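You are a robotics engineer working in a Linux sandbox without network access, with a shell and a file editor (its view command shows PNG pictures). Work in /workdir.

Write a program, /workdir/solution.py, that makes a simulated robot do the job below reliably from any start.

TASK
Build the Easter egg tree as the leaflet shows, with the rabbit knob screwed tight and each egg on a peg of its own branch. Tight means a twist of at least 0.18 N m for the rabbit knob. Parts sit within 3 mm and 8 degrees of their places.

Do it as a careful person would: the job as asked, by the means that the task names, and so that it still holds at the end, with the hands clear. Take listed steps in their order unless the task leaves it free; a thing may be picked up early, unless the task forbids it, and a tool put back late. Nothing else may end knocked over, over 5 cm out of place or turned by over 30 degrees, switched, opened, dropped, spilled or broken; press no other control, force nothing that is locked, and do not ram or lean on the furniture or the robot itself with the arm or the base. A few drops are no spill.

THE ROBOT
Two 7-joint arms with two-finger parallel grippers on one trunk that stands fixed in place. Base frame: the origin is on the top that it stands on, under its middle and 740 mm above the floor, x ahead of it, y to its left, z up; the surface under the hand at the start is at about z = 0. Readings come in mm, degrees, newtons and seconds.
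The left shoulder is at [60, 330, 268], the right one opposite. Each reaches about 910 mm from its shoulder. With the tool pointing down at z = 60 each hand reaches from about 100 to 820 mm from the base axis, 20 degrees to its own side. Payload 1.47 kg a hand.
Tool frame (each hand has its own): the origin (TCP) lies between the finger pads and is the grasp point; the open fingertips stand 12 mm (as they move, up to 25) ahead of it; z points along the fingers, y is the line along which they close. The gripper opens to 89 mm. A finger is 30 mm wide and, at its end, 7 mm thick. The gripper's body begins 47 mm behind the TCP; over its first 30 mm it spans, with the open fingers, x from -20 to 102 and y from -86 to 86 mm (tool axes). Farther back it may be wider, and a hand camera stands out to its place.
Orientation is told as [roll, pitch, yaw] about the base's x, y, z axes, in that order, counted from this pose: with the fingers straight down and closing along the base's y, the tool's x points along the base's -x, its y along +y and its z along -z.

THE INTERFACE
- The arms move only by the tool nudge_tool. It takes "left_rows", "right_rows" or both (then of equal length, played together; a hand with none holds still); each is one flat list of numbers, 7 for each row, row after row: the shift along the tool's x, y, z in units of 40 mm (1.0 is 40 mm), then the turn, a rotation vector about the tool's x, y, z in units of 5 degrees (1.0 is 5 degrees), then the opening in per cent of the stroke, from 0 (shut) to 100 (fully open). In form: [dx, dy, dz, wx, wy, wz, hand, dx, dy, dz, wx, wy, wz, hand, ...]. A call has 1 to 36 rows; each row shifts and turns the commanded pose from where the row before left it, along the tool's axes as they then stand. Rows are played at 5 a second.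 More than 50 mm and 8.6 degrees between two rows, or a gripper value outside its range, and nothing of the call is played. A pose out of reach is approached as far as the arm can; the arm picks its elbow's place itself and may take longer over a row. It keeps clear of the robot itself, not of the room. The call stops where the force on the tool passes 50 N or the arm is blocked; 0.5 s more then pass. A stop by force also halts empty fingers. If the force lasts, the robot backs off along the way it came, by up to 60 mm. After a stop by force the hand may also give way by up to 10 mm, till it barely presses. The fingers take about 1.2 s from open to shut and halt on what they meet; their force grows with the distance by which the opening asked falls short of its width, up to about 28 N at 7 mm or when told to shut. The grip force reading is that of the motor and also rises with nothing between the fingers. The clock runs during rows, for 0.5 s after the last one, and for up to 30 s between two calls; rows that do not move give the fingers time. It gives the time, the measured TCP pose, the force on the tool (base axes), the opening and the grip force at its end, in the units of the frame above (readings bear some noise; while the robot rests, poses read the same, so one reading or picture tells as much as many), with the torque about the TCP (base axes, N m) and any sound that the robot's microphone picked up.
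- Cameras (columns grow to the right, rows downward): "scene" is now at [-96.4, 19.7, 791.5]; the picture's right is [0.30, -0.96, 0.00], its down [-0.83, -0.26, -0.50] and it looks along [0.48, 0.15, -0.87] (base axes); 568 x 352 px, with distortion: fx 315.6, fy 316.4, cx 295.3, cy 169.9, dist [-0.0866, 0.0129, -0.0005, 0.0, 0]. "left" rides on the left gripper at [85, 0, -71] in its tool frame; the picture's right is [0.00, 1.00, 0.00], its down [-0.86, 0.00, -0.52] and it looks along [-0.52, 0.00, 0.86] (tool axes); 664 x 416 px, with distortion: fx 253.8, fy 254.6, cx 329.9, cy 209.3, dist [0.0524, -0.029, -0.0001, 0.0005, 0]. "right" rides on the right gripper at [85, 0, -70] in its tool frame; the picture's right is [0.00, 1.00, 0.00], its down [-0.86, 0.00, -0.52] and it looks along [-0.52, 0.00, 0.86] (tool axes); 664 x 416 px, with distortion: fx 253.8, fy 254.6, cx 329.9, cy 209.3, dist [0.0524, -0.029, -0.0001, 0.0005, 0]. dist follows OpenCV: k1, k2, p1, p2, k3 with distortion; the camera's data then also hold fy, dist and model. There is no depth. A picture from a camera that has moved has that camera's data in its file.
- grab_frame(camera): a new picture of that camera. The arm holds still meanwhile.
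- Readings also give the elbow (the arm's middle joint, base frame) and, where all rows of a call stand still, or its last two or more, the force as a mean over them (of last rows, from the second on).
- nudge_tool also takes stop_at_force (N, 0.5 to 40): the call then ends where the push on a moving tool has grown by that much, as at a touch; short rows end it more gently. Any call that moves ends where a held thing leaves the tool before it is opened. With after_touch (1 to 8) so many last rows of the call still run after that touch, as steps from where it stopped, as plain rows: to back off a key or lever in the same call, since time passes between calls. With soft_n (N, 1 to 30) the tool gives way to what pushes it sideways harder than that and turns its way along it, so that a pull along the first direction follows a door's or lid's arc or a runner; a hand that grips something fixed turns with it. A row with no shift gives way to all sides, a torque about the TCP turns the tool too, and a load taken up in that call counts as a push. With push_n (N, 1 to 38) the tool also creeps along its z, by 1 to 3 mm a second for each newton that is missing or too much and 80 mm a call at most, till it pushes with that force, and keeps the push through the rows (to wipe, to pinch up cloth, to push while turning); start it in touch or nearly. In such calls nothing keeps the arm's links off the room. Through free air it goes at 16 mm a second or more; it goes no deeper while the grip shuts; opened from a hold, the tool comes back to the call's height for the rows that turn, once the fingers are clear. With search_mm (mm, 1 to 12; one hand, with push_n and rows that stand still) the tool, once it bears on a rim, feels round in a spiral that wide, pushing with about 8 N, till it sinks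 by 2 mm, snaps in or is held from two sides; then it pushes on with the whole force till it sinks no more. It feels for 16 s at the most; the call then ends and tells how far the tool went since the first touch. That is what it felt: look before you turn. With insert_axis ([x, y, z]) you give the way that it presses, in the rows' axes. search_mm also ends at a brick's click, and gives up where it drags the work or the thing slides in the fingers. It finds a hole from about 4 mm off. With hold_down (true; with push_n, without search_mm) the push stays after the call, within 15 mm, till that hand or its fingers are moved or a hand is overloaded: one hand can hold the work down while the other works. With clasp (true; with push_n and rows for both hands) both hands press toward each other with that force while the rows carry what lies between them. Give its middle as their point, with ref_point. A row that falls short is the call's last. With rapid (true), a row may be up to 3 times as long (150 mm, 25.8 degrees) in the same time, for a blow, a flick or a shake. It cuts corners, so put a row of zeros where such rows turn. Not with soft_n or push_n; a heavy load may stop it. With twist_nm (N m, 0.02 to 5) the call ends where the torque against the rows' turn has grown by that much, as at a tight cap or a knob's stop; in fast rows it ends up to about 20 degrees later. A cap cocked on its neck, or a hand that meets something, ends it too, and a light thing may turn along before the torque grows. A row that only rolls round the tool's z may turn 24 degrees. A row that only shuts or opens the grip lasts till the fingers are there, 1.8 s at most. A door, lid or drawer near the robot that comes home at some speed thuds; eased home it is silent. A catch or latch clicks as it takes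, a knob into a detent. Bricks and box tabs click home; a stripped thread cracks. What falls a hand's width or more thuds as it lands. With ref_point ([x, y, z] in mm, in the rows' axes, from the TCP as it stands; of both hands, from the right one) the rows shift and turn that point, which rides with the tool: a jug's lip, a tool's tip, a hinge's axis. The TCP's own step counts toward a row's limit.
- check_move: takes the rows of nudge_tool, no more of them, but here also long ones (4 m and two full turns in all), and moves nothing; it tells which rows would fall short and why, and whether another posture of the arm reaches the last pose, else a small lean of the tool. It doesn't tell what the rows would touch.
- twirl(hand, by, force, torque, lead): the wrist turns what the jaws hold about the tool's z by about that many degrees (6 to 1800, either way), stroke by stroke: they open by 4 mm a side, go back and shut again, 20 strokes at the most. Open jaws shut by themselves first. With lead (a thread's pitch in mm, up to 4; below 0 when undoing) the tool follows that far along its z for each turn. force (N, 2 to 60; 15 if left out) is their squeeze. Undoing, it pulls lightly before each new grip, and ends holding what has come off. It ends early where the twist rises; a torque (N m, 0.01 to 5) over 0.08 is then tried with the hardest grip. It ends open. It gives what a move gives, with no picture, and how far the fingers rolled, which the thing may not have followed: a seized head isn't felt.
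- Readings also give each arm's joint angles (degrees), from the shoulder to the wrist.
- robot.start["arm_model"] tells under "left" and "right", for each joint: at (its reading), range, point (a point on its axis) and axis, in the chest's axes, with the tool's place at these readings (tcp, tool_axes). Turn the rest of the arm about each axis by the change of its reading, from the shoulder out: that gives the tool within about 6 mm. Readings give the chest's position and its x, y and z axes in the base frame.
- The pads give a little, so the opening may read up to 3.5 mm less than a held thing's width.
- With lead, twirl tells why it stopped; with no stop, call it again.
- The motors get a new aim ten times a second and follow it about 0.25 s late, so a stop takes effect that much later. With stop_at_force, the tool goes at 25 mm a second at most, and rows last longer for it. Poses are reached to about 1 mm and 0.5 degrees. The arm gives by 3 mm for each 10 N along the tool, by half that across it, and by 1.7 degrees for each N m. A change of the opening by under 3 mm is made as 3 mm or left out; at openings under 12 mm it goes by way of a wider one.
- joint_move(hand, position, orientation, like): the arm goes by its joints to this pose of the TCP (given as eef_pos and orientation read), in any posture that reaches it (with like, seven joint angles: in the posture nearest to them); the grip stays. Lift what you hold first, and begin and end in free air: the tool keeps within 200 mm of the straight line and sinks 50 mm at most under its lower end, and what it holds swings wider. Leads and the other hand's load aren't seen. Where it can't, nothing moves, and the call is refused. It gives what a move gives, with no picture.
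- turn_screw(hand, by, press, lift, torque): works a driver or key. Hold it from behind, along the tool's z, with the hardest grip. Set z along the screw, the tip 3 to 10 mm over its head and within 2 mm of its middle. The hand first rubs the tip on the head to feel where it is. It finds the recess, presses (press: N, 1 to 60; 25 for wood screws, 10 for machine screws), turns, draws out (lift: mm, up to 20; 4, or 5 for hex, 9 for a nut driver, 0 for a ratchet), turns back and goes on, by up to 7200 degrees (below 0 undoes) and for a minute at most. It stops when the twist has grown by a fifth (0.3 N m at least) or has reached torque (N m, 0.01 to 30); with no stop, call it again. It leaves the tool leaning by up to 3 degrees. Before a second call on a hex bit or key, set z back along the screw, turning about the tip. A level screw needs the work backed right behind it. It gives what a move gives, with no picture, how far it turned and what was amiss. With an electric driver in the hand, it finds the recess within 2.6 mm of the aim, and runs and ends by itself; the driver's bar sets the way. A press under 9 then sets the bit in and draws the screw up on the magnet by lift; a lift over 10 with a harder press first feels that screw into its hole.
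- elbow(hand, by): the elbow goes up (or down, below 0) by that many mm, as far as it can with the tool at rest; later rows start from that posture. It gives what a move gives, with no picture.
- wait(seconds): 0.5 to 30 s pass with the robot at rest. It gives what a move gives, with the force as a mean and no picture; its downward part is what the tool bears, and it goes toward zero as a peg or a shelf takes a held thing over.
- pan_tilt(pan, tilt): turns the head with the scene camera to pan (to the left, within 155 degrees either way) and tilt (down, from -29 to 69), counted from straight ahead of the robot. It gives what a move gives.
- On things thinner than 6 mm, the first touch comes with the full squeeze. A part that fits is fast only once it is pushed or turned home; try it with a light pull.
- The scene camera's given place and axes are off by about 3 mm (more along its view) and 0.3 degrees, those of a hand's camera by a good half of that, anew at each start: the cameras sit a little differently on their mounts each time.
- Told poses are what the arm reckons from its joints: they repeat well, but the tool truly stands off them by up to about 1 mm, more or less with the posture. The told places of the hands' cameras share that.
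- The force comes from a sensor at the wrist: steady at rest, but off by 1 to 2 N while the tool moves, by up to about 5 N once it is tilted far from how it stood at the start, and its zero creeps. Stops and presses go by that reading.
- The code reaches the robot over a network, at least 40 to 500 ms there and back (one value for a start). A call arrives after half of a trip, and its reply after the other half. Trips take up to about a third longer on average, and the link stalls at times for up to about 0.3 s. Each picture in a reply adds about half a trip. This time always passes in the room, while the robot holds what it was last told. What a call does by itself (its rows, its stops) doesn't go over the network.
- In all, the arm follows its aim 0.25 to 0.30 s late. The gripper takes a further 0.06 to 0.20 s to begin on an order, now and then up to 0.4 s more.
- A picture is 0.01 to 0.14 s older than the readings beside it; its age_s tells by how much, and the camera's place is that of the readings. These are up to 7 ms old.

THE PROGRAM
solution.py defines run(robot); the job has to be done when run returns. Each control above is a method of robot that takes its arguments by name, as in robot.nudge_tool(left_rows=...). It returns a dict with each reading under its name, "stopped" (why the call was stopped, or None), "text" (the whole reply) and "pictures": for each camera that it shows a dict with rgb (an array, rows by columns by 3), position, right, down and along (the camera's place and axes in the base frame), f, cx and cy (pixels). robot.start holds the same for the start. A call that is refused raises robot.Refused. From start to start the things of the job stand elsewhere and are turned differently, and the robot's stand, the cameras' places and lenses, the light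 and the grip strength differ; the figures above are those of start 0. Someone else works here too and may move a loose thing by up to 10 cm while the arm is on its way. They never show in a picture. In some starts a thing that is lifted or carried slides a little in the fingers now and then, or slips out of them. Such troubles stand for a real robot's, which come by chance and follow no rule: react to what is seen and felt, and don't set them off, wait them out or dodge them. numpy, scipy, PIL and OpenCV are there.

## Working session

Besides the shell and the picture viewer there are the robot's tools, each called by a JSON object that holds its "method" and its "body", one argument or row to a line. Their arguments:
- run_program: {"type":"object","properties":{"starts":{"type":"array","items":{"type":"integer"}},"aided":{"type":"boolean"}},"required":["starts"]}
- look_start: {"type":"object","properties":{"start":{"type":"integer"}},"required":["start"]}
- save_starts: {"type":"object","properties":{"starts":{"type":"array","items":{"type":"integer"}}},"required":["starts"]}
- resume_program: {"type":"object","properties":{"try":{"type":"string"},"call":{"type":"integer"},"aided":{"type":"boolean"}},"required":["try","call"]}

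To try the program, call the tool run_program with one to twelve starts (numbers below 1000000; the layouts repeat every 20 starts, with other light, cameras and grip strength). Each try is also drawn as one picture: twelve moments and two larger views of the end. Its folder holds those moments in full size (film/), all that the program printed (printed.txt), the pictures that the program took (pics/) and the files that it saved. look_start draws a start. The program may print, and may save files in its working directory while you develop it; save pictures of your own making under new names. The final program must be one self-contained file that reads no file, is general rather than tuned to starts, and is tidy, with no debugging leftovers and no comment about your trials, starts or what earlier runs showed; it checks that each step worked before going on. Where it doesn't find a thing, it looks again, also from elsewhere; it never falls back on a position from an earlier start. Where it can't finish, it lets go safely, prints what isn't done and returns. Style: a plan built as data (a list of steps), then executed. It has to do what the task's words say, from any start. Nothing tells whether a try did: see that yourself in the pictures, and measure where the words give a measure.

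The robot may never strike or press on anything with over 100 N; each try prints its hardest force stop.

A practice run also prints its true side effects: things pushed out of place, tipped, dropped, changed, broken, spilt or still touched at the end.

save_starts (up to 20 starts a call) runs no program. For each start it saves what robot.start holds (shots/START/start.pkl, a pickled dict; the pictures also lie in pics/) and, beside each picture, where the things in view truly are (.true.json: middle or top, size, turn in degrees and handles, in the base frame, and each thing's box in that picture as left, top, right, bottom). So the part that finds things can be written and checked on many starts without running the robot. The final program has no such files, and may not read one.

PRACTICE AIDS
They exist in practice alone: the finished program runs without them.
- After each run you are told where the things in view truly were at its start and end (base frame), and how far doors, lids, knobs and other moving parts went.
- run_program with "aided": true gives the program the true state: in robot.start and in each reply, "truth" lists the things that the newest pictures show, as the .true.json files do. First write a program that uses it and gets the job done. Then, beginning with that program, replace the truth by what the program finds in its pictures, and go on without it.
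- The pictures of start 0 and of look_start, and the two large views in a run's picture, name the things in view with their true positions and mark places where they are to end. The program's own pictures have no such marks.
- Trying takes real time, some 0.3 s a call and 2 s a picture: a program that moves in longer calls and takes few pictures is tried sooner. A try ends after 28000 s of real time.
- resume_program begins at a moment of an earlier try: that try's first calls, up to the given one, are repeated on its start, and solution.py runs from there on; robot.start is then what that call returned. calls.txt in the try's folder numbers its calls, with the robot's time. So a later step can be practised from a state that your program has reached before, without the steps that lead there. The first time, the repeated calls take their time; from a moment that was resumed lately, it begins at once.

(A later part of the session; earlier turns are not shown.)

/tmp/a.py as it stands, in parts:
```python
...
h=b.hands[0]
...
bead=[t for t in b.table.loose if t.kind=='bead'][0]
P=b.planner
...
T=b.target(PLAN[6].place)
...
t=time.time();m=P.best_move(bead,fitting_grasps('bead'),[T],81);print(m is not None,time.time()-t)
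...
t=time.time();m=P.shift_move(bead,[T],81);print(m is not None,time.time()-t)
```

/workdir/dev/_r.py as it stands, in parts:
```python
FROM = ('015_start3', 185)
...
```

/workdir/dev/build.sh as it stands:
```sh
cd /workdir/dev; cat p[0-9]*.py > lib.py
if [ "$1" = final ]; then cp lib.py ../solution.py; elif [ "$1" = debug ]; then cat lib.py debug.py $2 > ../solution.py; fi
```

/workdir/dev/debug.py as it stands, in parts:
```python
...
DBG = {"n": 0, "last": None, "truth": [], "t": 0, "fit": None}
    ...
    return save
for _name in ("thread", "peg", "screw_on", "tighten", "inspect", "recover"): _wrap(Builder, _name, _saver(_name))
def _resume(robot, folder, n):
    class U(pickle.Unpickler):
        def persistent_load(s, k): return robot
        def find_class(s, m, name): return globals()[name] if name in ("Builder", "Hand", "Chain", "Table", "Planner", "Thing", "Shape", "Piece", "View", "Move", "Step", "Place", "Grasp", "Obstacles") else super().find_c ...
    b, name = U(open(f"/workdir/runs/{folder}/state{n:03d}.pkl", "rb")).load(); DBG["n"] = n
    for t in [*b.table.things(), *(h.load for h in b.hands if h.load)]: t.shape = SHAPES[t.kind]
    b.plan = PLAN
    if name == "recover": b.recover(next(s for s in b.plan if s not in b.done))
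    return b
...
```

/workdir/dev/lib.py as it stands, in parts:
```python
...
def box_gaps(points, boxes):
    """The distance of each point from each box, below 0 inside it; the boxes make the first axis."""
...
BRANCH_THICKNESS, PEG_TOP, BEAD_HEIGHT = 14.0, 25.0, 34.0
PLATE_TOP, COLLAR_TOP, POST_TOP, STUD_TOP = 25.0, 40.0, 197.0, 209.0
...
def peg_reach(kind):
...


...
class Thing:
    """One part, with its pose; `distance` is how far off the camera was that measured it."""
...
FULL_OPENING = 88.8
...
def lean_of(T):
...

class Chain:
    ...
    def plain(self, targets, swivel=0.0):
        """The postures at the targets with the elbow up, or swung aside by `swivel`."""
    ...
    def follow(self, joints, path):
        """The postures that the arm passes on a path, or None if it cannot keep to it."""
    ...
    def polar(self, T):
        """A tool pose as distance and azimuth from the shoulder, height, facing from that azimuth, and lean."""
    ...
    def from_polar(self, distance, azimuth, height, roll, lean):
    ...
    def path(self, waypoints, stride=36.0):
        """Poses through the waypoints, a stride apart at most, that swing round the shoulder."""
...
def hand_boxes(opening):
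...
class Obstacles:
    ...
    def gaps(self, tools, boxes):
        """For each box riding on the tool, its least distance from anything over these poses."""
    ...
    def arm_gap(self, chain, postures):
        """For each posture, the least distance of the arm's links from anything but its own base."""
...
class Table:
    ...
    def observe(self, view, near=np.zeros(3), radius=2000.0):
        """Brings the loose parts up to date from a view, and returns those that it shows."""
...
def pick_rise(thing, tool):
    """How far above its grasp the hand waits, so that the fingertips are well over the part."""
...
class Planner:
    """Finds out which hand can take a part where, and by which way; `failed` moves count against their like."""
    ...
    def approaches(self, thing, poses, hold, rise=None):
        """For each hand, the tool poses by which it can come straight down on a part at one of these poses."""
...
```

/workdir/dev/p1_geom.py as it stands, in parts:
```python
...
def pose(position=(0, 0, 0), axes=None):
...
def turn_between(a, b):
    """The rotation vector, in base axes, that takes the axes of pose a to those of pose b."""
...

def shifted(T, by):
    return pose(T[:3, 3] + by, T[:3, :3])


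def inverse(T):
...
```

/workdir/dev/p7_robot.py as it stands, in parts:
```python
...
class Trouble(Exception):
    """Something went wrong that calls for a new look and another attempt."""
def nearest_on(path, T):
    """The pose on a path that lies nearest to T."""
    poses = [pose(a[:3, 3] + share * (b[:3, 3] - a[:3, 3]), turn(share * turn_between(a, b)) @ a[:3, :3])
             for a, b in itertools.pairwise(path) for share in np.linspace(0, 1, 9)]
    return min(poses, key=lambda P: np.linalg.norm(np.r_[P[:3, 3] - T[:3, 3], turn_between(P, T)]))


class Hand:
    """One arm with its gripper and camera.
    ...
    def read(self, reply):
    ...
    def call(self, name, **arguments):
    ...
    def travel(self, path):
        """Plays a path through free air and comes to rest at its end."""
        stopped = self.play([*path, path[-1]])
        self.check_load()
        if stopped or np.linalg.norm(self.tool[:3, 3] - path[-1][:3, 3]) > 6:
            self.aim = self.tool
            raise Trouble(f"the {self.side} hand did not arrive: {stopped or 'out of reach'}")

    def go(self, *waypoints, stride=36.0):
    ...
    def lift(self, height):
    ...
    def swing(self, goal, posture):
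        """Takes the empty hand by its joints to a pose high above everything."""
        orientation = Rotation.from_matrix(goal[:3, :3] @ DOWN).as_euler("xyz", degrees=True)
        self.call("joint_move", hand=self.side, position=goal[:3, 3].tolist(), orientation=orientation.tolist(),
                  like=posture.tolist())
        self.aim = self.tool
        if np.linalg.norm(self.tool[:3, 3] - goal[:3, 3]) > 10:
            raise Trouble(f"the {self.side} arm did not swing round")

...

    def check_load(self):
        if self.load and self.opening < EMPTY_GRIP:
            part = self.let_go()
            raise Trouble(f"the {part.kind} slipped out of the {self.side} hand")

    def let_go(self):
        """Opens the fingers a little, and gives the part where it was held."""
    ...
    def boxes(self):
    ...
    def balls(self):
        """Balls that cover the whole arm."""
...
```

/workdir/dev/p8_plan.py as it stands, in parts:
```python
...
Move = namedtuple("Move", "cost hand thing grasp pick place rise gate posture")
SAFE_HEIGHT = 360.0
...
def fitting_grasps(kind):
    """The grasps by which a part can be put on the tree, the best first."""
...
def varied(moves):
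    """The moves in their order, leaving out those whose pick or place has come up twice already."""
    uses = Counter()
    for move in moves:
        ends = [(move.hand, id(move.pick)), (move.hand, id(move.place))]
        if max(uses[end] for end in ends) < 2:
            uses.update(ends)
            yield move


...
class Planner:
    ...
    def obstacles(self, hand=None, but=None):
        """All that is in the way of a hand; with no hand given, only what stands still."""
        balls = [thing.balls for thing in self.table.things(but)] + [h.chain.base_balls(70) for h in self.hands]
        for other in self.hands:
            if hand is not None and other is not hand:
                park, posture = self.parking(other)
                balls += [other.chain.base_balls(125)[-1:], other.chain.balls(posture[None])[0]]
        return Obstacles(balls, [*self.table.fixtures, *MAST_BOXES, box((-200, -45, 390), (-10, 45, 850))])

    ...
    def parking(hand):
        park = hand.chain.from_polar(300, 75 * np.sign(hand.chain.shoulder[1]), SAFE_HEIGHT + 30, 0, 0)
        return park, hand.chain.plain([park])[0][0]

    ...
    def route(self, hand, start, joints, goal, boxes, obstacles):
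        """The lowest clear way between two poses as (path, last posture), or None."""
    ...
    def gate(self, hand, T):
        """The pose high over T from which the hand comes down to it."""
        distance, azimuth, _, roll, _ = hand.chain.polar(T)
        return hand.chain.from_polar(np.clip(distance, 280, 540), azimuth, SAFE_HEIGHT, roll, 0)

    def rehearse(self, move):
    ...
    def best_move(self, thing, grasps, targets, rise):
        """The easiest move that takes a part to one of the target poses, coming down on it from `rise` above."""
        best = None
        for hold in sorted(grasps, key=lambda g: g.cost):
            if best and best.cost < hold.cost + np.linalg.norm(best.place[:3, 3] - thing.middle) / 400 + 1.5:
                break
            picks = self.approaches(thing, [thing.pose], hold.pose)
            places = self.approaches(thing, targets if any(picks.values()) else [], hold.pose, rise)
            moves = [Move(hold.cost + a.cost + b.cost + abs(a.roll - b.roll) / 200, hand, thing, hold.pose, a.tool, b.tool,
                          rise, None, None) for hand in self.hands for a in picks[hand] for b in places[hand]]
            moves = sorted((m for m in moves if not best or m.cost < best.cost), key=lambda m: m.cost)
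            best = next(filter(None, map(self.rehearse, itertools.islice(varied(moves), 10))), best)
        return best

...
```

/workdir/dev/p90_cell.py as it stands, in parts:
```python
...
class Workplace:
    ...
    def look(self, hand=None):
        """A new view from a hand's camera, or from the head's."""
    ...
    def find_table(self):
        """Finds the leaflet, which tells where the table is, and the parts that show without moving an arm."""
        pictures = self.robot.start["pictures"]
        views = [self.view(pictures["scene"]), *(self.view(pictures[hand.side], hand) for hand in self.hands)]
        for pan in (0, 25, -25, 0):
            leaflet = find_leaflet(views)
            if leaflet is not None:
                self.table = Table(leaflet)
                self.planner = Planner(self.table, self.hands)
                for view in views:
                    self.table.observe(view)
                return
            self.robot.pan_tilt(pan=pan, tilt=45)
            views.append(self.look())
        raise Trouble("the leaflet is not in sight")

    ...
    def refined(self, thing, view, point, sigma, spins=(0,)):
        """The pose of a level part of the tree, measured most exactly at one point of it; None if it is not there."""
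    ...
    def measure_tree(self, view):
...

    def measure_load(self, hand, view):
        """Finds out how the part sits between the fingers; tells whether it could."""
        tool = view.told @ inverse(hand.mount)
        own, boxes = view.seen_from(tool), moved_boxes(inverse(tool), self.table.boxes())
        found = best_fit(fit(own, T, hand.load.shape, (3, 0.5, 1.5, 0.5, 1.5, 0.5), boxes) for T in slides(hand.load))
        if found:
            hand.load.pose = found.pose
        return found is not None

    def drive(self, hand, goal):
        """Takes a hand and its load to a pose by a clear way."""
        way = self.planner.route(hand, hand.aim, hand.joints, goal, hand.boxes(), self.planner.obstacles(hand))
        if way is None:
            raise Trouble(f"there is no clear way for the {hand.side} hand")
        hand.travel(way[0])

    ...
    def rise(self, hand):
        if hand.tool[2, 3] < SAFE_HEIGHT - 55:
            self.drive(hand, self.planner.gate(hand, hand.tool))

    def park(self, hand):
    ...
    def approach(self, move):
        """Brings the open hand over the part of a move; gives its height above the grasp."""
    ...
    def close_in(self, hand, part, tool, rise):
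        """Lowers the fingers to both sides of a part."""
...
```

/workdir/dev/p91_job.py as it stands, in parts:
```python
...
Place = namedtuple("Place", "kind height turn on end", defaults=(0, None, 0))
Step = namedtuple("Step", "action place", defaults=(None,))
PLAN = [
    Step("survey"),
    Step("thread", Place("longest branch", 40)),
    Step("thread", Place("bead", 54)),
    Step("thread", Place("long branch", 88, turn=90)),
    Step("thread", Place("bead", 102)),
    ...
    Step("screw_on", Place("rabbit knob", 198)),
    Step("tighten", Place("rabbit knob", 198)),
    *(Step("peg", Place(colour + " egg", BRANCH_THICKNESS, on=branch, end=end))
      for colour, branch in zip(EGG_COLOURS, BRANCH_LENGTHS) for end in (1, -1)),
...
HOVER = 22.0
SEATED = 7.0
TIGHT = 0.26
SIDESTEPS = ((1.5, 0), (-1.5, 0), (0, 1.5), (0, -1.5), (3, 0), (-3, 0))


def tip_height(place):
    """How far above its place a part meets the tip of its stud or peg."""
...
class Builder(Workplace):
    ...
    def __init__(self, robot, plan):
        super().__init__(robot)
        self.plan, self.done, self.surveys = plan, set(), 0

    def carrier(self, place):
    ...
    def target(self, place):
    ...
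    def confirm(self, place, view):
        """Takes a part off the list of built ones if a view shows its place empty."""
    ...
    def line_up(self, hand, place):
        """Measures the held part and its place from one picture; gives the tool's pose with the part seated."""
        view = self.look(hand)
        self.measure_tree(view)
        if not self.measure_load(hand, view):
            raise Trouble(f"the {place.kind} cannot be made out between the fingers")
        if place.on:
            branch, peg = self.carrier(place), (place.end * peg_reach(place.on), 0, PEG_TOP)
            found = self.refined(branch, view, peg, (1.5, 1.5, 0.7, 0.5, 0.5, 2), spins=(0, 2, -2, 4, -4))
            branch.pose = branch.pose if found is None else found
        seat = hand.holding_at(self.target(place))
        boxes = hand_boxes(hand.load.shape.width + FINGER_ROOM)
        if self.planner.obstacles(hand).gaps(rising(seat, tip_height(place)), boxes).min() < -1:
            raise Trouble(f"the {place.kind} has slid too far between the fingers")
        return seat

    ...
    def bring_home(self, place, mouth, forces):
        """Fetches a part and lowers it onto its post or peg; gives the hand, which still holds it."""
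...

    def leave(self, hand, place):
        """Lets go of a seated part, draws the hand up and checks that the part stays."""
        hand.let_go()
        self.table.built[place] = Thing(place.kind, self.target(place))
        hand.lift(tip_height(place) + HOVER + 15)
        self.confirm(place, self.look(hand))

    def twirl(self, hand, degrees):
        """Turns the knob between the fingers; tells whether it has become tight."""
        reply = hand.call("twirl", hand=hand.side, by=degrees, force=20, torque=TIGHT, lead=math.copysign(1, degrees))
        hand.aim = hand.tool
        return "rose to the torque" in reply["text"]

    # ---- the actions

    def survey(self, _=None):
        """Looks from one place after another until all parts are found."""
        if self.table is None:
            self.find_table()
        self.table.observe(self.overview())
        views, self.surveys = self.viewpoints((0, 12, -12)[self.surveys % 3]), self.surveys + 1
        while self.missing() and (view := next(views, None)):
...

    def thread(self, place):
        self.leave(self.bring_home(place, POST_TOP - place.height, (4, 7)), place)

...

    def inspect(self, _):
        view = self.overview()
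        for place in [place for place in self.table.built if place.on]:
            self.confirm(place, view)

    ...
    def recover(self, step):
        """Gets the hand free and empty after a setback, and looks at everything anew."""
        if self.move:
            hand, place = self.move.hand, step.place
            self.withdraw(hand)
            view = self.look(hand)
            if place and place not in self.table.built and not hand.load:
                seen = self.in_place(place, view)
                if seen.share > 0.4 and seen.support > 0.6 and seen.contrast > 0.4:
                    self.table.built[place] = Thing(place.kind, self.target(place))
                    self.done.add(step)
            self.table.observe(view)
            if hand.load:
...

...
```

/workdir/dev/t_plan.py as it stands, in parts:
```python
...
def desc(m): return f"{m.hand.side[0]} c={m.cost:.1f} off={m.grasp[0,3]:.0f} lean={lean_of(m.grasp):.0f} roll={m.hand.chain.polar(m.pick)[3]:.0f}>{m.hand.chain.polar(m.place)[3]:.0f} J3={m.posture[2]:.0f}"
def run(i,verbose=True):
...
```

```bash
cd /workdir/runs; grep -n -B4 -A16 "meet the other" 015_start1/log.txt | cut -c1-520 | head -48; grep -n -A14 "#193 t=592" 015_start3/log.txt | cut -c1-420
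```

```text
346- PICK #160 t=384 rabbit knob [180. -60.  16.] left c=10.5 off=-20 lean=-65 roll=-45>-65 J3=0 to [194. -46.  27.]
347-  #161 t=389 nudge l n=10  p=[180.6, -57.9, 359.4] o=[0.0, -0.2, -119.8] F=[-0.6, -0.4, 0.4] M=[0.06, -0.09, 0.0] w=46.3 q=[62, -14, 9, 110, 2, 84, 131] 
348-      lag [ 0.2  0.3 -0.6] [-0.17  0.1   0.1 ]
349-  #162 t=394 joint l n=0  p=[173.2, -71.6, 360.0] o=[0.1, 0.0, 60.3] F=[-0.4, -0.4, 0.2] M=[0.06, -0.06, 0.0] w=46.3 q=[74, -12, 0, 107, 0, 84, -46] 
350:  #163 t=396 nudge l n=11  p=[173.9, -71.6, 132.1] o=[-0.1, -21.5, 60.3] F=[-0.5, 0.1, -0.9] M=[0.02, -0.07, -0.05] w=88.8 q=[74, 10, 7, 120, -16, 68, -30] left hand out of reach, approached as far as the arm can: row 8 (row 8: the arm would meet the other arm; short by 4.0 mm and 0.0 degrees)
351:* #163 left hand out of reach, approached as far as the arm can: row 8 (row 8: the arm would meet the other arm; short by 4.0 mm and 0.0 degrees)
352-      lag [ 0.33 -0.12 37.87] [-3.09  1.65 -0.11]
353-Setback in step 'screw on rabbit knob': the left hand did not arrive: out of reach
354- STATE 163 recover
355-  #164 picture left
356- C #164 rabbit knob none colour 0.00 contrast 0.00 share 0.00 dz 0.0
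357-   seen yellow egg 239.7 -180.2; rabbit knob 182.4 -64.8 lying
358-  #165 t=400 nudge l n=10  p=[174.0, -71.4, 359.7] o=[0.1, -0.1, 60.4] F=[-0.6, -0.3, 0.5] M=[0.05, -0.09, 0.0] w=88.8 q=[69, -12, 5, 108, 1, 84, -46] 
359-      lag [ 0.1  0.2 -0.3] [0.14 0.04 0.14]
360-  #166 t=404 joint l n=0  p=[137.3, 619.6, 390.0] o=[0.0, 0.1, -104.9] F=[-0.3, -0.6, -0.3] M=[0.08, -0.04, 0.02] w=88.8 q=[-72, -33, -2, 120, -1, 93, 1] 
361-  #167 t=405 pan_t r n=0 {'pan': 0, 'tilt': 62} p=[139.2, -619.9, 389.8] o=[-0.1, -0.1, 105.2] F=[0.0, 0.2, -0.1] M=[-0.05, 0.01, -0.01] w=47.5 q=[-72, -33, -2, 120, -1, 93, 1] 
362-  #168 picture scene
363-   seen blue egg 495.0 -233.6; yellow egg 239.7 -180.2; yellow egg 620.9 -437.6; purple egg 487.2 -321.9; rabbit knob 182.4 -64.8 lying; rabbit knob 450.5 -43.5 lying; bead 615.2 -425.1 lying
364- STATE 168 screw_on
365- PICK #168 t=405 rabbit knob [182. -65.  16.] left c=14.1 off=-20 lean=-65 roll=-47>-104 J3=0 to [394. 129.  27.]
366-  #169 t=412 joint l n=0  p=[175.2, -76.5, 359.4] o=[0.1, 0.2, 58.6] F=[-0.5, -0.6, 0.3] M=[0.1, -0.07, 0.0] w=88.8 q=[71, -11, 3, 107, 1, 84, -48] 
367:  #170 t=414 nudge l n=11  p=[176.8, -75.2, 136.2] o=[-0.2, -21.3, 59.0] F=[-0.6, 0.4, -0.7] M=[-0.03, -0.07, -0.05] w=88.8 q=[72, 10, 10, 120, -16, 68, -31] left hand out of reach, approached as far as the arm can: row 8 (row 8: the arm would meet the other arm; short by 8.0 mm and 1.0 degrees)
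368:* #170 left hand out of reach, approached as far as the arm can: row 8 (row 8: the arm would meet the other arm; short by 8.0 mm and 1.0 degrees)
369-      lag [ 1.24  0.8  41.97] [-3.26  1.76  0.25]
370-Setback in step 'screw on rabbit knob': the left hand did not arrive: out of reach
371- STATE 170 recover
372-  #171 picture left
373- C #171 rabbit knob none colour 0.00 contrast 0.00 share 0.00 dz 0.0
374-   seen yellow egg 239.8 -180.1; rabbit knob 182.4 -64.6 lying
375-  #172 t=418 nudge l n=10  p=[176.3, -74.8, 360.1] o=[-0.1, 0.1, 58.6] F=[-0.4, -0.1, 0.1] M=[0.02, -0.06, -0.01] w=88.8 q=[72, -11, 2, 107, 0, 84, -48] 
376-      lag [-0.5  0.4  0.1] [-0.14 -0.03 -0.33]
377-  #173 t=421 joint l n=0  p=[137.3, 620.0, 390.2] o=[-0.1, -0.2, -105.1] F=[-0.2, -0.4, 0.1] M=[0.07, -0.04, 0.0] w=88.8 q=[-72, -33, -2, 120, -1, 93, 1] 
378-  #174 t=423 pan_t r n=0 {'pan': 0, 'tilt': 62} p=[139.3, -619.9, 389.8] o=[-0.1, -0.1, 105.2] F=[0.0, 0.1, -0.3] M=[-0.04, 0.01, 0.0] w=47.5 q=[-72, -33, -2, 120, -1, 93, 1] 
379-  #175 picture scene
380-   seen blue egg 495.0 -233.6; yellow egg 239.8 -180.1; yellow egg 620.9 -437.6; purple egg 487.2 -321.9; rabbit knob 182.4 -64.6 lying; rabbit knob 451.8 -43.4 lying; bead 616.0 -426.4 lying
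381- STATE 175 screw_on
382- PICK #175 t=423 rabbit knob [182. -65.  16.] left c=17.2 off=-20 lean=-65 roll=-47>-97 J3=0 to [272.  50.  27.]
383-  #176 t=430 joint l n=0  p=[175.6, -76.3, 360.0] o=[-0.1, 0.1, 59.1] F=[-0.3, -0.4, -0.1] M=[0.07, -0.04, -0.01] w=88.8 q=[71, -11, 3, 107, 0, 84, -47] 
384:  #177 t=432 nudge l n=11  p=[175.7, -75.3, 135.4] o=[0.2, -21.1, 58.9] F=[-0.7, 0.2, -1.1] M=[0.02, -0.08, -0.05] w=88.8 q=[72, 10, 9, 120, -16, 68, -32] left hand out of reach, approached as far as the arm can: row 8 (row 8: the arm would meet the other arm; short by 8.0 mm and 1.0 degrees)
385:* #177 left hand out of reach, approached as far as the arm can: row 8 (row 8: the arm would meet the other arm; short by 8.0 mm and 1.0 degrees)
386-      lag [-0.01  0.55 41.17] [-3.25  2.17 -0.08]
387-Setback in step 'screw on rabbit knob': the left hand did not arrive: out of reach
388- STATE 177 recover
389-  #178 picture left
390- C #178 rabbit knob none colour 0.00 contrast 0.00 share 0.00 dz 0.0
391-   seen yellow egg 239.6 -180.3; rabbit knob 182.2 -64.7 lying
392-  #179 t=436 nudge l n=10  p=[174.9, -74.8, 360.4] o=[-0.2, -0.3, 59.1] F=[-0.2, -0.4, 0.0] M=[0.06, -0.03, 0.01] w=88.8 q=[72, -11, 2, 107, 0, 84, -47] 
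393-      lag [-0.8  0.5  0.4] [ 0.15 -0.33  0.13]
412:  #193 t=592 twirl l n=0 {'by': 1800, 'force': 20, 'torque': 0.26, 'lead': 1.0} p=[285.8, 109.1, 229.7] o=[-0.1, -0.2, -87.6] F=[0.3, 0.1, 0.2] M=[-0.02, 0.04, 0.0] w=47.3 q=[124, -69, -55, 140, -50, 94, -175] fingers rolled: 1170.0 | strokes: 7
413-* #193 fingers rolled: 1170.0 | strokes: 7
414-  #194 t=595 nudge l n=16  p=[284.4, 108.8, 323.3] o=[0.0, -0.3, -120.4] F=[0.3, 0.2, 0.1] M=[-0.03, 0.04, 0.0] w=47.3 q=[175, -101, -28, 119, -60, 148, -175] left hand out of reach, approached as far as the arm can: row 8 (row 8: joint 1, 7 at its end (1 is at the shoulder); short by 2.0 mm and 4.0 degrees)
415-* #194 left hand out of reach, approached as far as the arm can: row 8 (row 8: joint 1, 7 at its end (1 is at the shoulder); short by 2.0 mm and 4.0 degrees)
416-      lag [-2.95  2.23 -0.98] [-0.16  0.27 56.08]
417-  #195 picture left
418- R #195 foot s=0.71 n=65 k=3 moved [-0.6  4.7] -12.1 err [0.8 2.3] -0.2
419- C #195 rabbit knob s=0.84 n=45 k=1 colour 0.98 contrast 0.94 share 1.00 dz 0.4
420-  #196 t=597 nudge l n=4  p=[280.1, 111.1, 299.3] o=[0.0, -0.2, -120.3] F=[0.3, 0.3, -0.2] M=[-0.06, 0.04, 0.0] w=47.3 q=[174, -105, -29, 124, -61, 148, -175] 
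421-      lag [-6.68 -0.21 -0.66] [-0.11  0.18 56.18]
422-Setback in step 'tighten rabbit knob': the left hand did not arrive: out of reach
423- STATE 196 recover
424-  #197 picture left
425-   seen pink egg 434.1 -117.4; pink egg 215.4 -144.7 lying; blue egg 415.1 127.9; blue egg 116.6 -180.5; yellow egg 494.4 -53.4; yellow egg 371.2 -268.9; purple egg 415.1 40.0; purple egg 122.5 -97.0
426-Setback in step 'tighten rabbit knob': there is no clear way for the left hand
```

```bash
cd /workdir/dev; python3 - <<'E'
import re
def sub(f,a,b,n=1):
    s=open(f).read(); assert s.count(a)>=1,(f,a); open(f,'w').write(s.replace(a,b) if n==0 else s.replace(a,b,n))
# parking
sub('p8_plan.py',"from_polar(300, 75 * np.sign(hand.chain.shoulder[1]), SAFE_HEIGHT + 30, 0, 0)","from_polar(450, 60 * np.sign(hand.chain.shoulder[1]), SAFE_HEIGHT + 30, 0, 0)")
sub('p8_plan.py',"other.chain.balls(posture[None])[0]]","other.chain.balls(posture[None])[0] + (0, 0, 0, 20)]")
# arrival
sub('p7_robot.py',"""        if stopped or np.linalg.norm(self.tool[:3, 3] - path[-1][:3, 3]) > 6:""","""        if stopped or separation(self.tool, path[-1]) > 6:""")
sub('p7_robot.py',"key=lambda P: np.linalg.norm(np.r_[P[:3, 3] - T[:3, 3], turn_between(P, T)]))","key=lambda P: separation(P, T))")
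sub('p7_robot.py',"if np.linalg.norm(self.tool[:3, 3] - goal[:3, 3]) > 10:","if separation(self.tool, goal) > 10:")
sub('p1_geom.py',"def shifted(T, by):",'''def separation(a, b):
    """How far apart two poses are, a degree counting as a millimetre."""
    return float(np.linalg.norm(np.r_[a[:3, 3] - b[:3, 3], turn_between(a, b)]))


def shifted(T, by):''')
sub('p7_robot.py','''    def check_load(self):''','''    def twirl(self, degrees, torque):
        """One stroke of the wrist on a screw with a pitch of 1 mm; tells whether the twist rose to the torque."""
        reply = self.call("twirl", hand=self.side, by=degrees, force=20, torque=torque, lead=1.0)
        self.aim = self.tool
        return "rose to the torque" in reply["text"]

    def check_load(self):''')
sub('p90_cell.py','''        if hand.tool[2, 3] < SAFE_HEIGHT - 55:
            self.drive(hand, self.planner.gate(hand, hand.tool))
''','''        """Takes a hand up to where it can swing round freely."""
        if hand.tool[2, 3] < SAFE_HEIGHT - 55:
            way = self.way(hand, self.planner.gate(hand, hand.tool))
            if way:
                hand.travel(way[0])
            else:
                hand.lift(SAFE_HEIGHT - 50 - hand.tool[2, 3])
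''')
sub('p90_cell.py','''    def drive(self, hand, goal):
        """Takes a hand and its load to a pose by a clear way."""
        way = self.planner.route(hand, hand.aim, hand.joints, goal, hand.boxes(), self.planner.obstacles(hand))
''','''    def way(self, hand, goal):
        return self.planner.route(hand, hand.aim, hand.joints, goal, hand.boxes(), self.planner.obstacles(hand))

    def drive(self, hand, goal):
        """Takes a hand and its load to a pose by a clear way."""
        way = self.way(hand, goal)
''')
s=open('p91_job.py').read()
s=s.replace('''    Step("tighten", Place("rabbit knob", 198)),\n''','')
a=s.index("    def leave(self, hand, place):"); b=s.index("    # ---- the actions")
s=s[:a]+'''    def release(self, hand, place):
        """Lets go of a seated part; gives its pose as it was held."""
        self.table.built[place] = Thing(place.kind, self.target(place))
        return hand.let_go().pose

    def leave(self, hand, place):
        """Draws the open hand up and checks that the part stays."""
        hand.lift(tip_height(place) + HOVER + 15)
        self.confirm(place, self.look(hand))

    def return_to(self, place):
        """Lowers a hand round a part that stands on top of the tree; gives the hand and the pose of the part."""
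        part = self.table.built[place]
        below = max((thing for thing in self.table.tree if thing is not part), key=lambda thing: thing.pose[2, 3])
        move = self.planner.best_move(part, fitting_grasps(part.kind), [part.pose], HOVER)
        if move is None:
            raise Trouble(f"no hand can reach the {part.kind}")
        rise = self.approach(move)
        view = self.look(move.hand)
        self.measure_tree(view)
        self.measure_branch(below, view, (0, 0, BRANCH_THICKNESS))
        part.pose = shifted(part.pose, (below.middle - part.middle) * (1, 1, 0))
        self.confirm(place, view)
        self.close_in(move.hand, part, shifted(move.pick, part.pose[:3, 3] - (move.pick @ inverse(move.grasp))[:3, 3] + 3 * Z), rise)
        return move.hand, part.pose

    def wind(self, hand, axis, height):
        """Turns the knob stroke by stroke, with the wrist in the middle of its range; tells whether it became tight."""
        for _ in range(MOST_STROKES):
            distance, azimuth = hand.chain.polar(axis)[:2]
            hand.go(hand.chain.from_polar(distance, azimuth, height, STROKE / 2, 0))
            self.wound += STROKE
            if hand.twirl(STROKE, TIGHT):
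                return True
            axis = hand.tool
        return False

'''+s[b:]
a=s.index("    def thread(self, place):"); b=s.index("    def inspect(self, _):")
s=s[:a]+'''    def put_on(self, place, mouth, forces):
        if place not in self.table.built:
            hand = self.bring_home(place, mouth, forces)
            self.release(hand, place)
            self.leave(hand, place)

    def thread(self, place):
        self.put_on(place, POST_TOP - place.height, (4, 7))

    def peg(self, place):
        self.put_on(place, tip_height(place), (3, 3))

    def screw_on(self, place):
        if place in self.table.built:
            hand, axis = self.return_to(place)
        else:
            hand, self.wound = self.bring_home(place, tip_height(place), (3, 3)), 0
            axis = self.release(hand, place)
        tight = self.wind(hand, axis, place.height + fitting_grasps(place.kind)[0].pose[2, 3] + 3)
        self.leave(hand, place)
        if not tight or self.wound < THREAD_LENGTH:
            raise Trouble(f"the {place.kind} does not go tight on its seat")

'''+s[b:]
s=s.replace("                    self.done.add(step)\n            self.table.observe(view)","            self.table.observe(view)")
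s=s.replace("TIGHT = 0.26\n","TIGHT = 0.26\nSTROKE, MOST_STROKES, THREAD_LENGTH = 150, 20, 4 * 360\n")
s=s.replace("self.plan, self.done, self.surveys = plan, set(), 0","self.plan, self.done = plan, set()\n        self.surveys = self.wound = 0")
s=s.replace('''            branch, peg = self.carrier(place), (place.end * peg_reach(place.on), 0, PEG_TOP)
            found = self.refined(branch, view, peg, (1.5, 1.5, 0.7, 0.5, 0.5, 2), spins=(0, 2, -2, 4, -4))
            branch.pose = branch.pose if found is None else found
''','''            self.measure_branch(self.carrier(place), view, (place.end * peg_reach(place.on), 0, PEG_TOP))
''')
open('p91_job.py','w').write(s)
sub('p90_cell.py','''    def measure_load(self''','''    def measure_branch(self, branch, view, point):
        """Measures a branch on the tree, which has some play on the post."""
        found = self.refined(branch, view, point, (1.5, 1.5, 0.7, 0.5, 0.5, 2), spins=(0, 2, -2, 4, -4))
        if found is not None:
            branch.pose = found

    def measure_load(self''')
sub('debug.py','"screw_on", "tighten", ','"screw_on", ')
sub('debug.py','    b.plan = PLAN\n','    b.plan = PLAN; b.__dict__.setdefault("wound", 0)\n')
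E
cat r.py; grep -n STATE ../runs/015_start3/log.txt | tail -5; sh build.sh; python3 /tmp/a.py | tail -n +24 | uniq -c | head -20 | cut -c1-200
cat > e7.py <<'E'
def _truth(word):
    return [(t["name"], t["centre"], t["yaw"], t["tilt"]) for t in DBG["truth"] or [] if any(w in t["name"] for w in word.split("|"))]
_tw = Hand.twirl
def _twirl(h, deg, tq):
    r = _tw(h, deg, tq); h.robot.grab_frame(camera="scene"); print("*", _truth("foot|knob")); return r
Hand.twirl = _twirl
def _run(robot):
    b = _resume(robot, FROM[0], FROM[1]); place = PLAN[8].place
    b.screw_on(place)
    print("* wound", b.wound)
    for tq in (0.26, 0.33, 0.42):
        hand, axis = b.return_to(place)
        hand.go(hand.chain.from_polar(*hand.chain.polar(axis)[:2], hand.aim[2, 3], 75, 0))
        print("* test", tq, hand.twirl(25, tq))
        b.leave(hand, place)
E
```

```text
def _run(robot):
    print("Not done:", [describe(s) for s in _resume(robot, FROM[0], FROM[1]).carry_out()])
431: STATE 197 recover
433: STATE 197 recover
435: STATE 197 recover
437: STATE 197 recover
439: STATE 197 recover
      3     route False
      1     rehearse False
      3     route False
      1     rehearse False
      3     route False
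      1     rehearse False
      3     route False
      1     rehearse False
      3     route False
      1     rehearse False
      3     route False
      1     rehearse False
      3     route False
      1     rehearse False
      3     route False
      1     rehearse False
      3     route False
      1     rehearse False
      3     route False
      1     rehearse False
```

```bash
cd /workdir/dev; grep -n STATE ../runs/015_start3/log.txt | head -12; head -16 /tmp/a.py > /tmp/b.py; sed -i '/^for t in/d;/^for d,a,z/d;/print(d,a,z/d;/^for g in/,$d' /tmp/b.py; cat >> /tmp/b.py <<'E'
g=fitting_grasps('bead')[1]
A=P.approaches(bead,[bead.pose],g.pose)
for h in b.hands:
  for a in A[h][:3]:
    over=shifted(a.tool,Z*pick_rise(bead,a.tool)); gate=P.gate(h,over); ch=h.chain
    post=ch.plain([gate])[0][0]; ob=P.obstacles(h); boxes=hand_boxes(48)
    path=ch.path([gate,over]); ps=ch.follow(post,path)
    print(h.side,a.roll,ch.polar(gate),ch.polar(over),ob.gaps([gate,over],boxes).min(),ob.gaps(path,boxes).min(),None if ps is None else (ob.arm_gap(ch,ps).round(),ps[-1]))
    if ps is not None:
        L=ch.balls(ps)[0]; o=ob.balls[np.linalg.norm(ob.balls[:,:2]-ch.shoulder[:2],axis=1)>60]
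        D=cdist(L[:,:3],o[:,:3])-o[:,3]-L[:,3:]; k=np.unravel_index(D.argmin(),D.shape); print(k,L[k[0]],o[k[1]],D.min(),(box_gaps(L[:,:3],ob.boxes)-L[:,3]).min(1))
E
python3 /tmp/b.py
```

```text
12: STATE 5 thread
47: STATE 21 thread
95: STATE 43 thread
135: STATE 61 thread
146: STATE 66 recover
159: STATE 73 thread
195: STATE 90 thread
240: STATE 111 thread
277: STATE 128 thread
322: STATE 149 screw_on
397: STATE 185 tighten
423: STATE 196 recover
left 67.34279569513319 [540.  -82.3 360.   67.3  -0. ] [549.9 -82.3  91.5  67.3  41. ] -23.74742889404297 -50.29884338378906 (array([-11.,  -6.,   5.,  25.,  32.,  33.,  27.,  30.,  42.]), array([66.6, 43.1,  3.4, 81.9, 30.3, 82.6, 43.1]))
(np.int64(7), np.int64(361)) [ 132.  -205.2  550.    46. ] [  62.1 -333.6  562.3  112. ] -11.305232174573007 [499.1 529.2 315.7 130.6  44.8]
left 82.26562783763899 [540.  -82.3 360.   82.3  -0. ] [547.1 -82.3  91.5  82.3  41. ] -26.11560821533203 -34.72210693359375 (array([-11.,  -0.,  15.,  36.,  46.,  48.,  44.,  49.,  62.]), array([65.2, 35.8,  3.5, 95. , 37.8, 71.3, 48.7]))
(np.int64(7), np.int64(361)) [ 132.7 -205.1  550.    46. ] [  62.1 -333.6  562.3  112. ] -10.875668981146617 [499.1 528.6 315.7 130.7  45.2]
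left 52.48967807996286 [540.  -82.5 360.   52.5  -0. ] [552.3 -82.5  91.5  52.5  41. ] -28.3087158203125 -59.988258361816406 (array([-12., -13.,  -7.,  11.,  17.,  17.,   7.,   8.,  19.]), array([69.1, 51. ,  3.3, 67.4, 23.5, 93.9, 36.7]))
(np.int64(7), np.int64(361)) [ 130.6 -205.4  550.    46. ] [  62.1 -333.6  562.3  112. ] -12.11415562193855 [499.2 530.4 315.6 130.4  44.1]
right -1.7868106981999006 [280.   61.8 360.   -1.8  -0. ] [144.3  61.8  91.5  -1.8  41. ] 30.0 30.0 (array([135., 135., 136., 136., 130., 127., 117., 112., 111., 108.]), array([ 61.7, -11.9,  -0.9, 157.4,   0.4,  75.5,   0.6]))
(np.int64(7), np.int64(361)) [192.4 -83.3 550.   46. ] [ 62.1 333.6 562.4 112. ] 278.9252696078256 [479.8 474.6 378.2 188.6 135.1]
right -15.679369045199564 [280.   60.7 360.  -15.7  -0. ] [143.9  60.7  91.5 -15.7  41. ] 30.0 30.0 (array([139., 143., 148., 152., 149., 150., 144., 143., 119.,  93.]), array([ 60.2, -12.7,  -7.7, 158.1,   3.9,  75.2,   5.9]))
(np.int64(7), np.int64(361)) [197.1 -85.9 550.   46. ] [ 62.1 333.6 562.4 112. ] 282.84028571540625 [475.8 469.9 377.5 192.5 139. ]
right -29.639967593898604 [280.   59.6 360.  -29.6  -0. ] [142.8  59.6  91.5 -29.6  41. ] 30.0 30.0 (array([143., 151., 159., 167., 166., 170., 170., 144., 117.,  91.]), array([ 58.8, -14.8, -14.9, 159.8,   6.8,  74.3,  11.6]))
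(np.int64(7), np.int64(361)) [201.5 -88.4 550.   46. ] [ 62.1 333.6 562.4 112. ] 286.60750437963844 [472.1 465.5 376.9 196.2 142.7]
```

```bash
cd /workdir/dev; python3 - <<'E'
def sub(f,a,b):
    s=open(f).read(); assert s.count(a)==1,(f,a); open(f,'w').write(s.replace(a,b))
sub('p8_plan.py','''        """The pose high over T from which the hand comes down to it."""
        distance, azimuth, _, roll, _ = hand.chain.polar(T)
        return hand.chain.from_polar(np.clip(distance, 280, 540), azimuth, SAFE_HEIGHT, roll, 0)
''','''        """A roomy pose high over T, or more toward the front, from which the hand comes down to it."""
        distance, azimuth, _, roll, _ = hand.chain.polar(T)
        around, boxes = self.obstacles(hand), hand_boxes(FULL_OPENING)
        for share in (1, 0.9, 0.8, 0.7, 0.6):
            gate = hand.chain.from_polar(np.clip(distance, 280, 540), share * azimuth, SAFE_HEIGHT, roll, 0)
            if around.gaps([gate], boxes).min() > 25:
                break
        return gate
''')
sub('p8_plan.py','''            moves = [Move(hold.cost + a.cost + b.cost + abs(a.roll - b.roll) / 200, hand, thing, hold.pose, a.tool, b.tool,
                          rise, None, None) for hand in self.hands for a in picks[hand] for b in places[hand]]
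            moves = sorted((m for m in moves if not best or m.cost < best.cost), key=lambda m: m.cost)
            best = next(filter(None, map(self.rehearse, itertools.islice(varied(moves), 10))), best)
''','''            for hand in sorted(self.hands, key=lambda h: sum(a.cost for a in picks[h][:1] + places[h][:1])):
                moves = [Move(hold.cost + a.cost + b.cost + abs(a.roll - b.roll) / 200, hand, thing, hold.pose,
                              a.tool, b.tool, rise, None, None) for a in picks[hand] for b in places[hand]]
                moves = sorted((m for m in moves if not best or m.cost < best.cost), key=lambda m: m.cost)
                best = next(filter(None, map(self.rehearse, itertools.islice(varied(moves), 8))), best)
''')
sub('p8_plan.py',"ends = [(move.hand, id(move.pick)), (move.hand, id(move.place))]","ends = [id(move.pick), id(move.place)]")
E
sh build.sh; python3 /tmp/a.py | tail -n +24 | uniq -c | head -20 | cut -c1-200; (time python3 t_plan.py > plan_all.txt) 2>&1 | grep real; cat plan_all.txt
```

```text
      1     route True
      1     route False
      1     route True
      1     route False
      1     route True
      1     route False
      1     rehearse False
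      3     route False
      1     rehearse False
      3     route False
      1     rehearse False
      3     route False
      1     rehearse False
      3     route False
      1     rehearse False
      3     route False
      1     rehearse False
      3     route False
      1     rehearse False
      3     route False
Still running in the background as job /tmp/bash_jobs.1000/ef19cd98a788 (pid 3921).
```

```bash
cd /workdir/dev; cat plan_all.txt; cat > /tmp/c.py <<'E'
exec(open('/tmp/b.py').read().split("g=fitting")[0])
T=b.target(PLAN[6].place)
def route(self, hand, start, joints, goal, boxes, obstacles):
    chain = hand.chain; why=[]
    needed = min(20, 0.8 * obstacles.gaps([start, goal], boxes).min())
    for level, drawn_in in itertools.product(range(0, 420, 45), (False, True)):
        if 0 < level <= min(start[2, 3], goal[2, 3]): continue
        over = []
        for T in (start, goal):
            distance, azimuth, height, roll, lean = chain.polar(T)
            over.append(chain.from_polar(np.clip(distance, 290, 540) if drawn_in else distance, azimuth, max(height, level), roll, lean))
        waypoints = [start, *over, goal]
        g=obstacles.gaps(chain.path(waypoints, 18), boxes).min()
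        if g >= needed:
            path = chain.path(waypoints); postures = chain.follow(joints, path)
            if postures is not None and obstacles.arm_gap(chain, postures).min() > 0:
                print('   ok',level,drawn_in);return path, postures[-1]
            why.append('F' if postures is None else 'A%.0f'%obstacles.arm_gap(chain, postures).min())
        else: why.append('g%.0f'%g)
    print('   no',hand.side,chain.polar(start),chain.polar(goal),round(needed),*why)
Planner.route=route
t=time.time();m=P.best_move(bead,fitting_grasps('bead'),[T],81);print(m is not None,time.time()-t)
E
python3 /tmp/c.py | cut -c1-220 | awk 'NR<14 || NR%5==0' | head -40
```

```text
start 0
  SHIFT rabbit knob [225. 111.  16.] -> [208. 102.] r c=8.3 off=12 lean=35 roll=24>4 J3=41 9.4s
start 1
  SHIFT rabbit knob [ 305. -307.   16.] -> [180. -60.] l c=1.5 off=19 lean=90 roll=118>103 J3=0 9.8s
  SHIFT rabbit knob [180. -60.  16.] -> [194. -46.] l c=11.5 off=-20 lean=-65 roll=-75>-65 J3=39 15.0s
  SHIFT blue egg [ 237. -578.   22.] -> [202.  18.] r c=4.2 off=-5 lean=-15 roll=-116>-113 J3=-28 31.8s
start 2
shortest branch: FAIL [array([212., 419.,   7.])] 6.3s
rabbit knob: FAIL [array([428.,  73.,  16.])] 0.1s
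start 3
  SHIFT rabbit knob [ 465. -258.   16.] -> [ 510. -252.] r c=5.2 off=-18 lean=-55 roll=12>95 J3=-0 1.0s
  SHIFT blue egg [ 115. -184.   22.] -> [ 188. -205.] l c=3.8 off=9 lean=30 roll=114>107 J3=0 24.8s
start 4
  SHIFT rabbit knob [ 355. -164.   16.] -> [ 421. -220.] r c=8.9 off=-18 lean=-55 roll=-110>-77 J3=0 0.8s
  SHIFT blue egg [ 465. -360.   22.] -> [155.  65.] r c=1.3 off=0 lean=-0 roll=-5>-1 J3=0 99.6s
start 5
  SHIFT rabbit knob [ 451. -158.   16.] -> [172. -80.] l c=6.0 off=-18 lean=-55 roll=-103>-90 J3=-0 0.7s
start 6
  SHIFT short branch [162. 182.   7.] -> [227. 148.] r c=8.5 off=50 lean=-0 roll=-110>-91 J3=0 6.8s
  SHIFT rabbit knob [205. -50.  16.] -> [ 148. -110.] l c=5.8 off=-18 lean=-55 roll=32>-101 J3=0 2.0s
  SHIFT blue egg [ 560. -253.   22.] -> [155.  90.] r c=1.5 off=0 lean=-0 roll=30>28 J3=-0 23.9s
start 7
  SHIFT bead [500. 139.  17.] -> [407. 344.] l c=10.0 off=-5 lean=-15 roll=-123>-122 J3=0 1.9s
  SHIFT rabbit knob [450. -53.  16.] -> [ 500. -241.] r c=8.5 off=-20 lean=-65 roll=-81>-86 J3=0 0.3s
  SHIFT blue egg [ 610. -354.   22.] -> [305. -85.] r c=1.5 off=0 lean=-0 roll=16>15 J3=0 18.4s
   ok 0 False
   no left [539.2 -82.5  91.5 127.5  41. ] [411.5 -48.8 264.4 124.   41. ] 18 g-17 g-17 g-12 g-12 g2 g2 g-2 g-2 g-13 g-13 g-13 g-13 g-13 g-13 g-13 g-13
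   ok 0 False
   no left [539.2 -82.5  91.5 127.5  41. ] [411.5 -48.8 264.4 124.   41. ] 18 g-17 g-17 g-12 g-12 g2 g2 g-2 g-2 g-13 g-13 g-13 g-13 g-13 g-13 g-13 g-13
   ok 0 False
   no left [539.2 -82.5  91.5 127.5  41. ] [411.5 -48.8 264.4 124.   41. ] 18 g-17 g-17 g-12 g-12 g2 g2 g-2 g-2 g-13 g-13 g-13 g-13 g-13 g-13 g-13 g-13
   no left [540.  -74.1 360.  112.3  -0. ] [541.6 -82.3  91.5 112.3  41. ] 20 g17 g18 g18 g19 g10 g11 g-8 g-7 g-19 g-18 g-19 g-18 g-19 g-19 g-19 g-19
   no left [540.  -74.1 360.  112.3  -0. ] [541.6 -82.3  91.5 112.3  41. ] 20 g17 g18 g18 g19 g10 g11 g-8 g-7 g-19 g-18 g-19 g-18 g-19 g-19 g-19 g-19
   no left [540.  -74.1 360.  112.3  -0. ] [541.6 -82.3  91.5 112.3  41. ] 20 g17 g18 g18 g19 g10 g11 g-8 g-7 g-19 g-18 g-19 g-18 g-19 g-19 g-19 g-19
   no left [540.  -74.2 360.   52.5  -0. ] [552.3 -82.5  91.5  52.5  41. ] -6 g-27 g-24 g-35 g-31 g-46 g-41 g-60 g-53 g-62 g-56 g-62 g-57 g-62 g-58 g-62 g-58
   no left [540.  -74.2 360.   52.5  -0. ] [552.3 -82.5  91.5  52.5  41. ] -6 g-27 g-24 g-35 g-31 g-46 g-41 g-60 g-53 g-62 g-56 g-62 g-57 g-62 g-58 g-62 g-58
   no left [540.  -74.2 360.   52.5  -0. ] [552.3 -82.5  91.5  52.5  41. ] -6 g-27 g-24 g-35 g-31 g-46 g-41 g-60 g-53 g-62 g-56 g-62 g-57 g-62 g-58 g-62 g-58
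   no left [540.  -74.2 360.   52.5  -0. ] [552.3 -82.5  91.5  52.5  41. ] -6 g-27 g-24 g-35 g-31 g-46 g-41 g-60 g-53 g-62 g-56 g-62 g-57 g-62 g-58 g-62 g-58
   no left [540.  -74.2 360.   52.5  -0. ] [552.3 -82.5  91.5  52.5  41. ] -6 g-27 g-24 g-35 g-31 g-46 g-41 g-60 g-53 g-62 g-56 g-62 g-57 g-62 g-58 g-62 g-58
   no left [540.  -74.1 360.  112.3  -0. ] [541.6 -82.3  91.5 112.3  41. ] 20 g17 g18 g18 g19 g10 g11 g-8 g-7 g-19 g-18 g-19 g-18 g-19 g-19 g-19 g-19
   no left [540.  -74.  360.   97.3  -0. ] [544.3 -82.3  91.5  97.3  41. ] 20 g14 g16 g13 g16 g5 g7 g-12 g-9 g-24 g-21 g-24 g-21 g-24 g-22 g-24 g-22
True 1.3883919715881348
```

```bash
cd /workdir/dev; kill -- -$(cat /tmp/bash_jobs.1000/ef19cd98a788/pid); tail -n +25 plan_all.txt; cat > t_why.py <<'E'
import t_plan
from t_plan import *
np.set_printoptions(suppress=True,precision=0,linewidth=200)
i=int(sys.argv[1]);word=sys.argv[2]
_b=Planner.best_move
def route(self, hand, start, joints, goal, boxes, obstacles):
    chain = hand.chain; why=[]
    needed = min(20, 0.8 * obstacles.gaps([start, goal], boxes).min())
    for level, drawn_in in itertools.product(range(0, 420, 45), (False, True)):
        if 0 < level <= min(start[2, 3], goal[2, 3]): continue
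        over = []
        for T in (start, goal):
            distance, azimuth, height, roll, lean = chain.polar(T)
            over.append(chain.from_polar(np.clip(distance, 290, 540) if drawn_in else distance, azimuth, max(height, level), roll, lean))
        waypoints = [start, *over, goal]
        g=obstacles.gaps(chain.path(waypoints, 18), boxes).min()
        if g >= needed:
            path = chain.path(waypoints); postures = chain.follow(joints, path)
            if postures is not None and obstacles.arm_gap(chain, postures).min() > 0:
                print('   ok',level,drawn_in);return path, postures[-1]
            why.append('F' if postures is None else 'A%.0f'%obstacles.arm_gap(chain, postures).min())
        else: why.append('g%.0f'%g)
    print('   no',hand.side[0],chain.polar(start),chain.polar(goal),round(needed),*why)
_r=Planner.route;_a=Planner.approaches
def appr(self,thing,poses,hold,rise=None):
    r=_a(self,thing,poses,hold,rise);print(' A','place' if rise else 'pick',thing.middle,round(lean_of(hold)),round(hold[0,3]),{h.side[0]:[(round(float(a.cost),1),round(a.roll)) for a in v[:4]] for h,v in r.items()});return r
def bm(self,thing,*a):
    on=word in thing.kind
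    Planner.route,Planner.approaches=(route,appr) if on else (_r,_a)
    t=time.time();r=_b(self,thing,*a)
    if on: print('BEST',r and desc(r),round(time.time()-t,1))
    return r
Planner.best_move=bm
run(i,False)
E
timeout 200 python3 t_why.py 2 shortest | uniq | cut -c1-200 | head -30
```

```text
  SHIFT blue egg [ 610. -354.   22.] -> [305. -85.] r c=1.5 off=0 lean=-0 roll=16>15 J3=0 18.4s
start 8
longest branch: l c=11.4 off=88 lean=-0 roll=166>15 J3=-0 0.2s
long branch: l c=10.6 off=88 lean=-0 roll=-9>-53 J3=0 0.2s
rabbit knob: FAIL [array([257.,  79.,  16.])] 1.2s
pink egg: FAIL [array([ 416., -177.,   22.]), array([380., -87.,  22.])] 72.2s
 A pick [212. 419.   7.] 0 0 {'l': [(7.7, 65), (7.8, -115)], 'r': []}
 A place [212. 419.   7.] 0 0 {'l': [(2.1, 50), (2.3, -130)], 'r': [(2.1, -52), (2.3, 128)]}
   no l [280.  30. 360.  65.  -0.] [176.  30.  97.  65.  -0.] 20 F F F F F F F F F F F F F F F F
   no l [ 280.   30.  360. -115.   -0.] [ 176.   30.   97. -115.   -0.] 20 F F F F F F F F F F F F F F F F
   no l [280.  30. 360.  65.  -0.] [176.  30.  97.  65.  -0.] 20 F F F F F F F F F F F F F F F F
 A pick [212. 419.   7.] 0 20 {'l': [(7.4, 59), (8.0, -109)], 'r': []}
 A place [212. 419.   7.] 0 20 {'l': [(2.0, 48), (2.2, -128)], 'r': [(2.0, -50), (2.2, 126)]}
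   no l [280.  36. 360.  59.  -0.] [186.  36.  97.  59.  -0.] 20 F F F F F F F F F F F F F F F F
   no l [ 280.   24.  360. -109.   -0.] [ 169.   24.   97. -109.   -0.] 20 F F F F F F F F F F F F F F F F
   no l [280.  36. 360.  59.  -0.] [186.  36.  97.  59.  -0.] 20 F F F F F F F F F F F F F F F F
   no l [ 280.   24.  360. -109.   -0.] [ 169.   24.   97. -109.   -0.] 20 F F F F F F F F F F F F F F F F
 A pick [212. 419.   7.] 0 42 {'l': [(7.1, 54), (8.1, -102)], 'r': []}
 A place [212. 419.   7.] 0 42 {'l': [(1.3, 46), (1.5, -125)], 'r': [(1.3, -48), (1.5, 124)]}
   no l [280.  41. 360.  54.  -0.] [198.  41.  97.  54.  -0.] 20 F F F F F F F F F F F F F F F F
   no l [ 280.   17.  360. -102.   -0.] [ 163.   17.   97. -102.   -0.] 20 F F F F F F F F F F F F F F F F
BEST None 3.3
 A pick [212. 419.   7.] 0 0 {'l': [(7.7, 65), (7.8, -115)], 'r': []}
 A place [212. 419.   7.] 0 0 {'l': [(3.9, 2), (4.0, -18), (4.0, 22), (4.0, -38)], 'r': [(3.4, -6), (3.4, 14), (3.5, 7), (3.5, -13)]}
   no l [280.  30. 360.  65.  -0.] [176.  30.  97.  65.  -0.] 20 F F F F F F F F F F F F F F F F
   no l [ 280.   30.  360. -115.   -0.] [ 176.   30.   97. -115.   -0.] 20 F F F F F F F F F F F F F F F F
 A pick [212. 419.   7.] 0 25 {'l': [(7.4, 58), (8.0, -108)], 'r': []}
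 A place [212. 419.   7.] 0 25 {'l': [(3.5, 2), (3.5, -16), (3.5, 21), (3.6, -35)], 'r': [(3.3, -31), (3.4, -51), (3.4, -5), (3.4, -70)]}
   no l [280.  37. 360.  58.  -0.] [188.  37.  97.  58.  -0.] 20 F F F F F F F F F F F F F F F F
   no l [ 280.   23.  360. -108.   -0.] [ 167.   23.   97. -108.   -0.] 20 F F F F F F F F F F F F F F F F
 A pick [212. 419.   7.] 0 -25 {'l': [(7.5, -122), (8.0, 72)], 'r': []}
 A place [212. 419.   7.] 0 -25 {'l': [(3.8, -140), (3.8, 145), (3.9, 126), (3.9, -121)], 'r': [(3.3, 8), (3.3, 29), (3.4, -8), (3.4, 49)]}
   no l [ 280.   37.  360. -122.   -0.] [ 188.   37.   97. -122.   -0.] 20 F F F F F F F F F F F F F F F F
   no l [280.  23. 360.  72.  -0.] [167.  23.  97.  72.  -0.] 20 F F F F F F F F F F F F F F F F
BEST None 3.5
start 2
```

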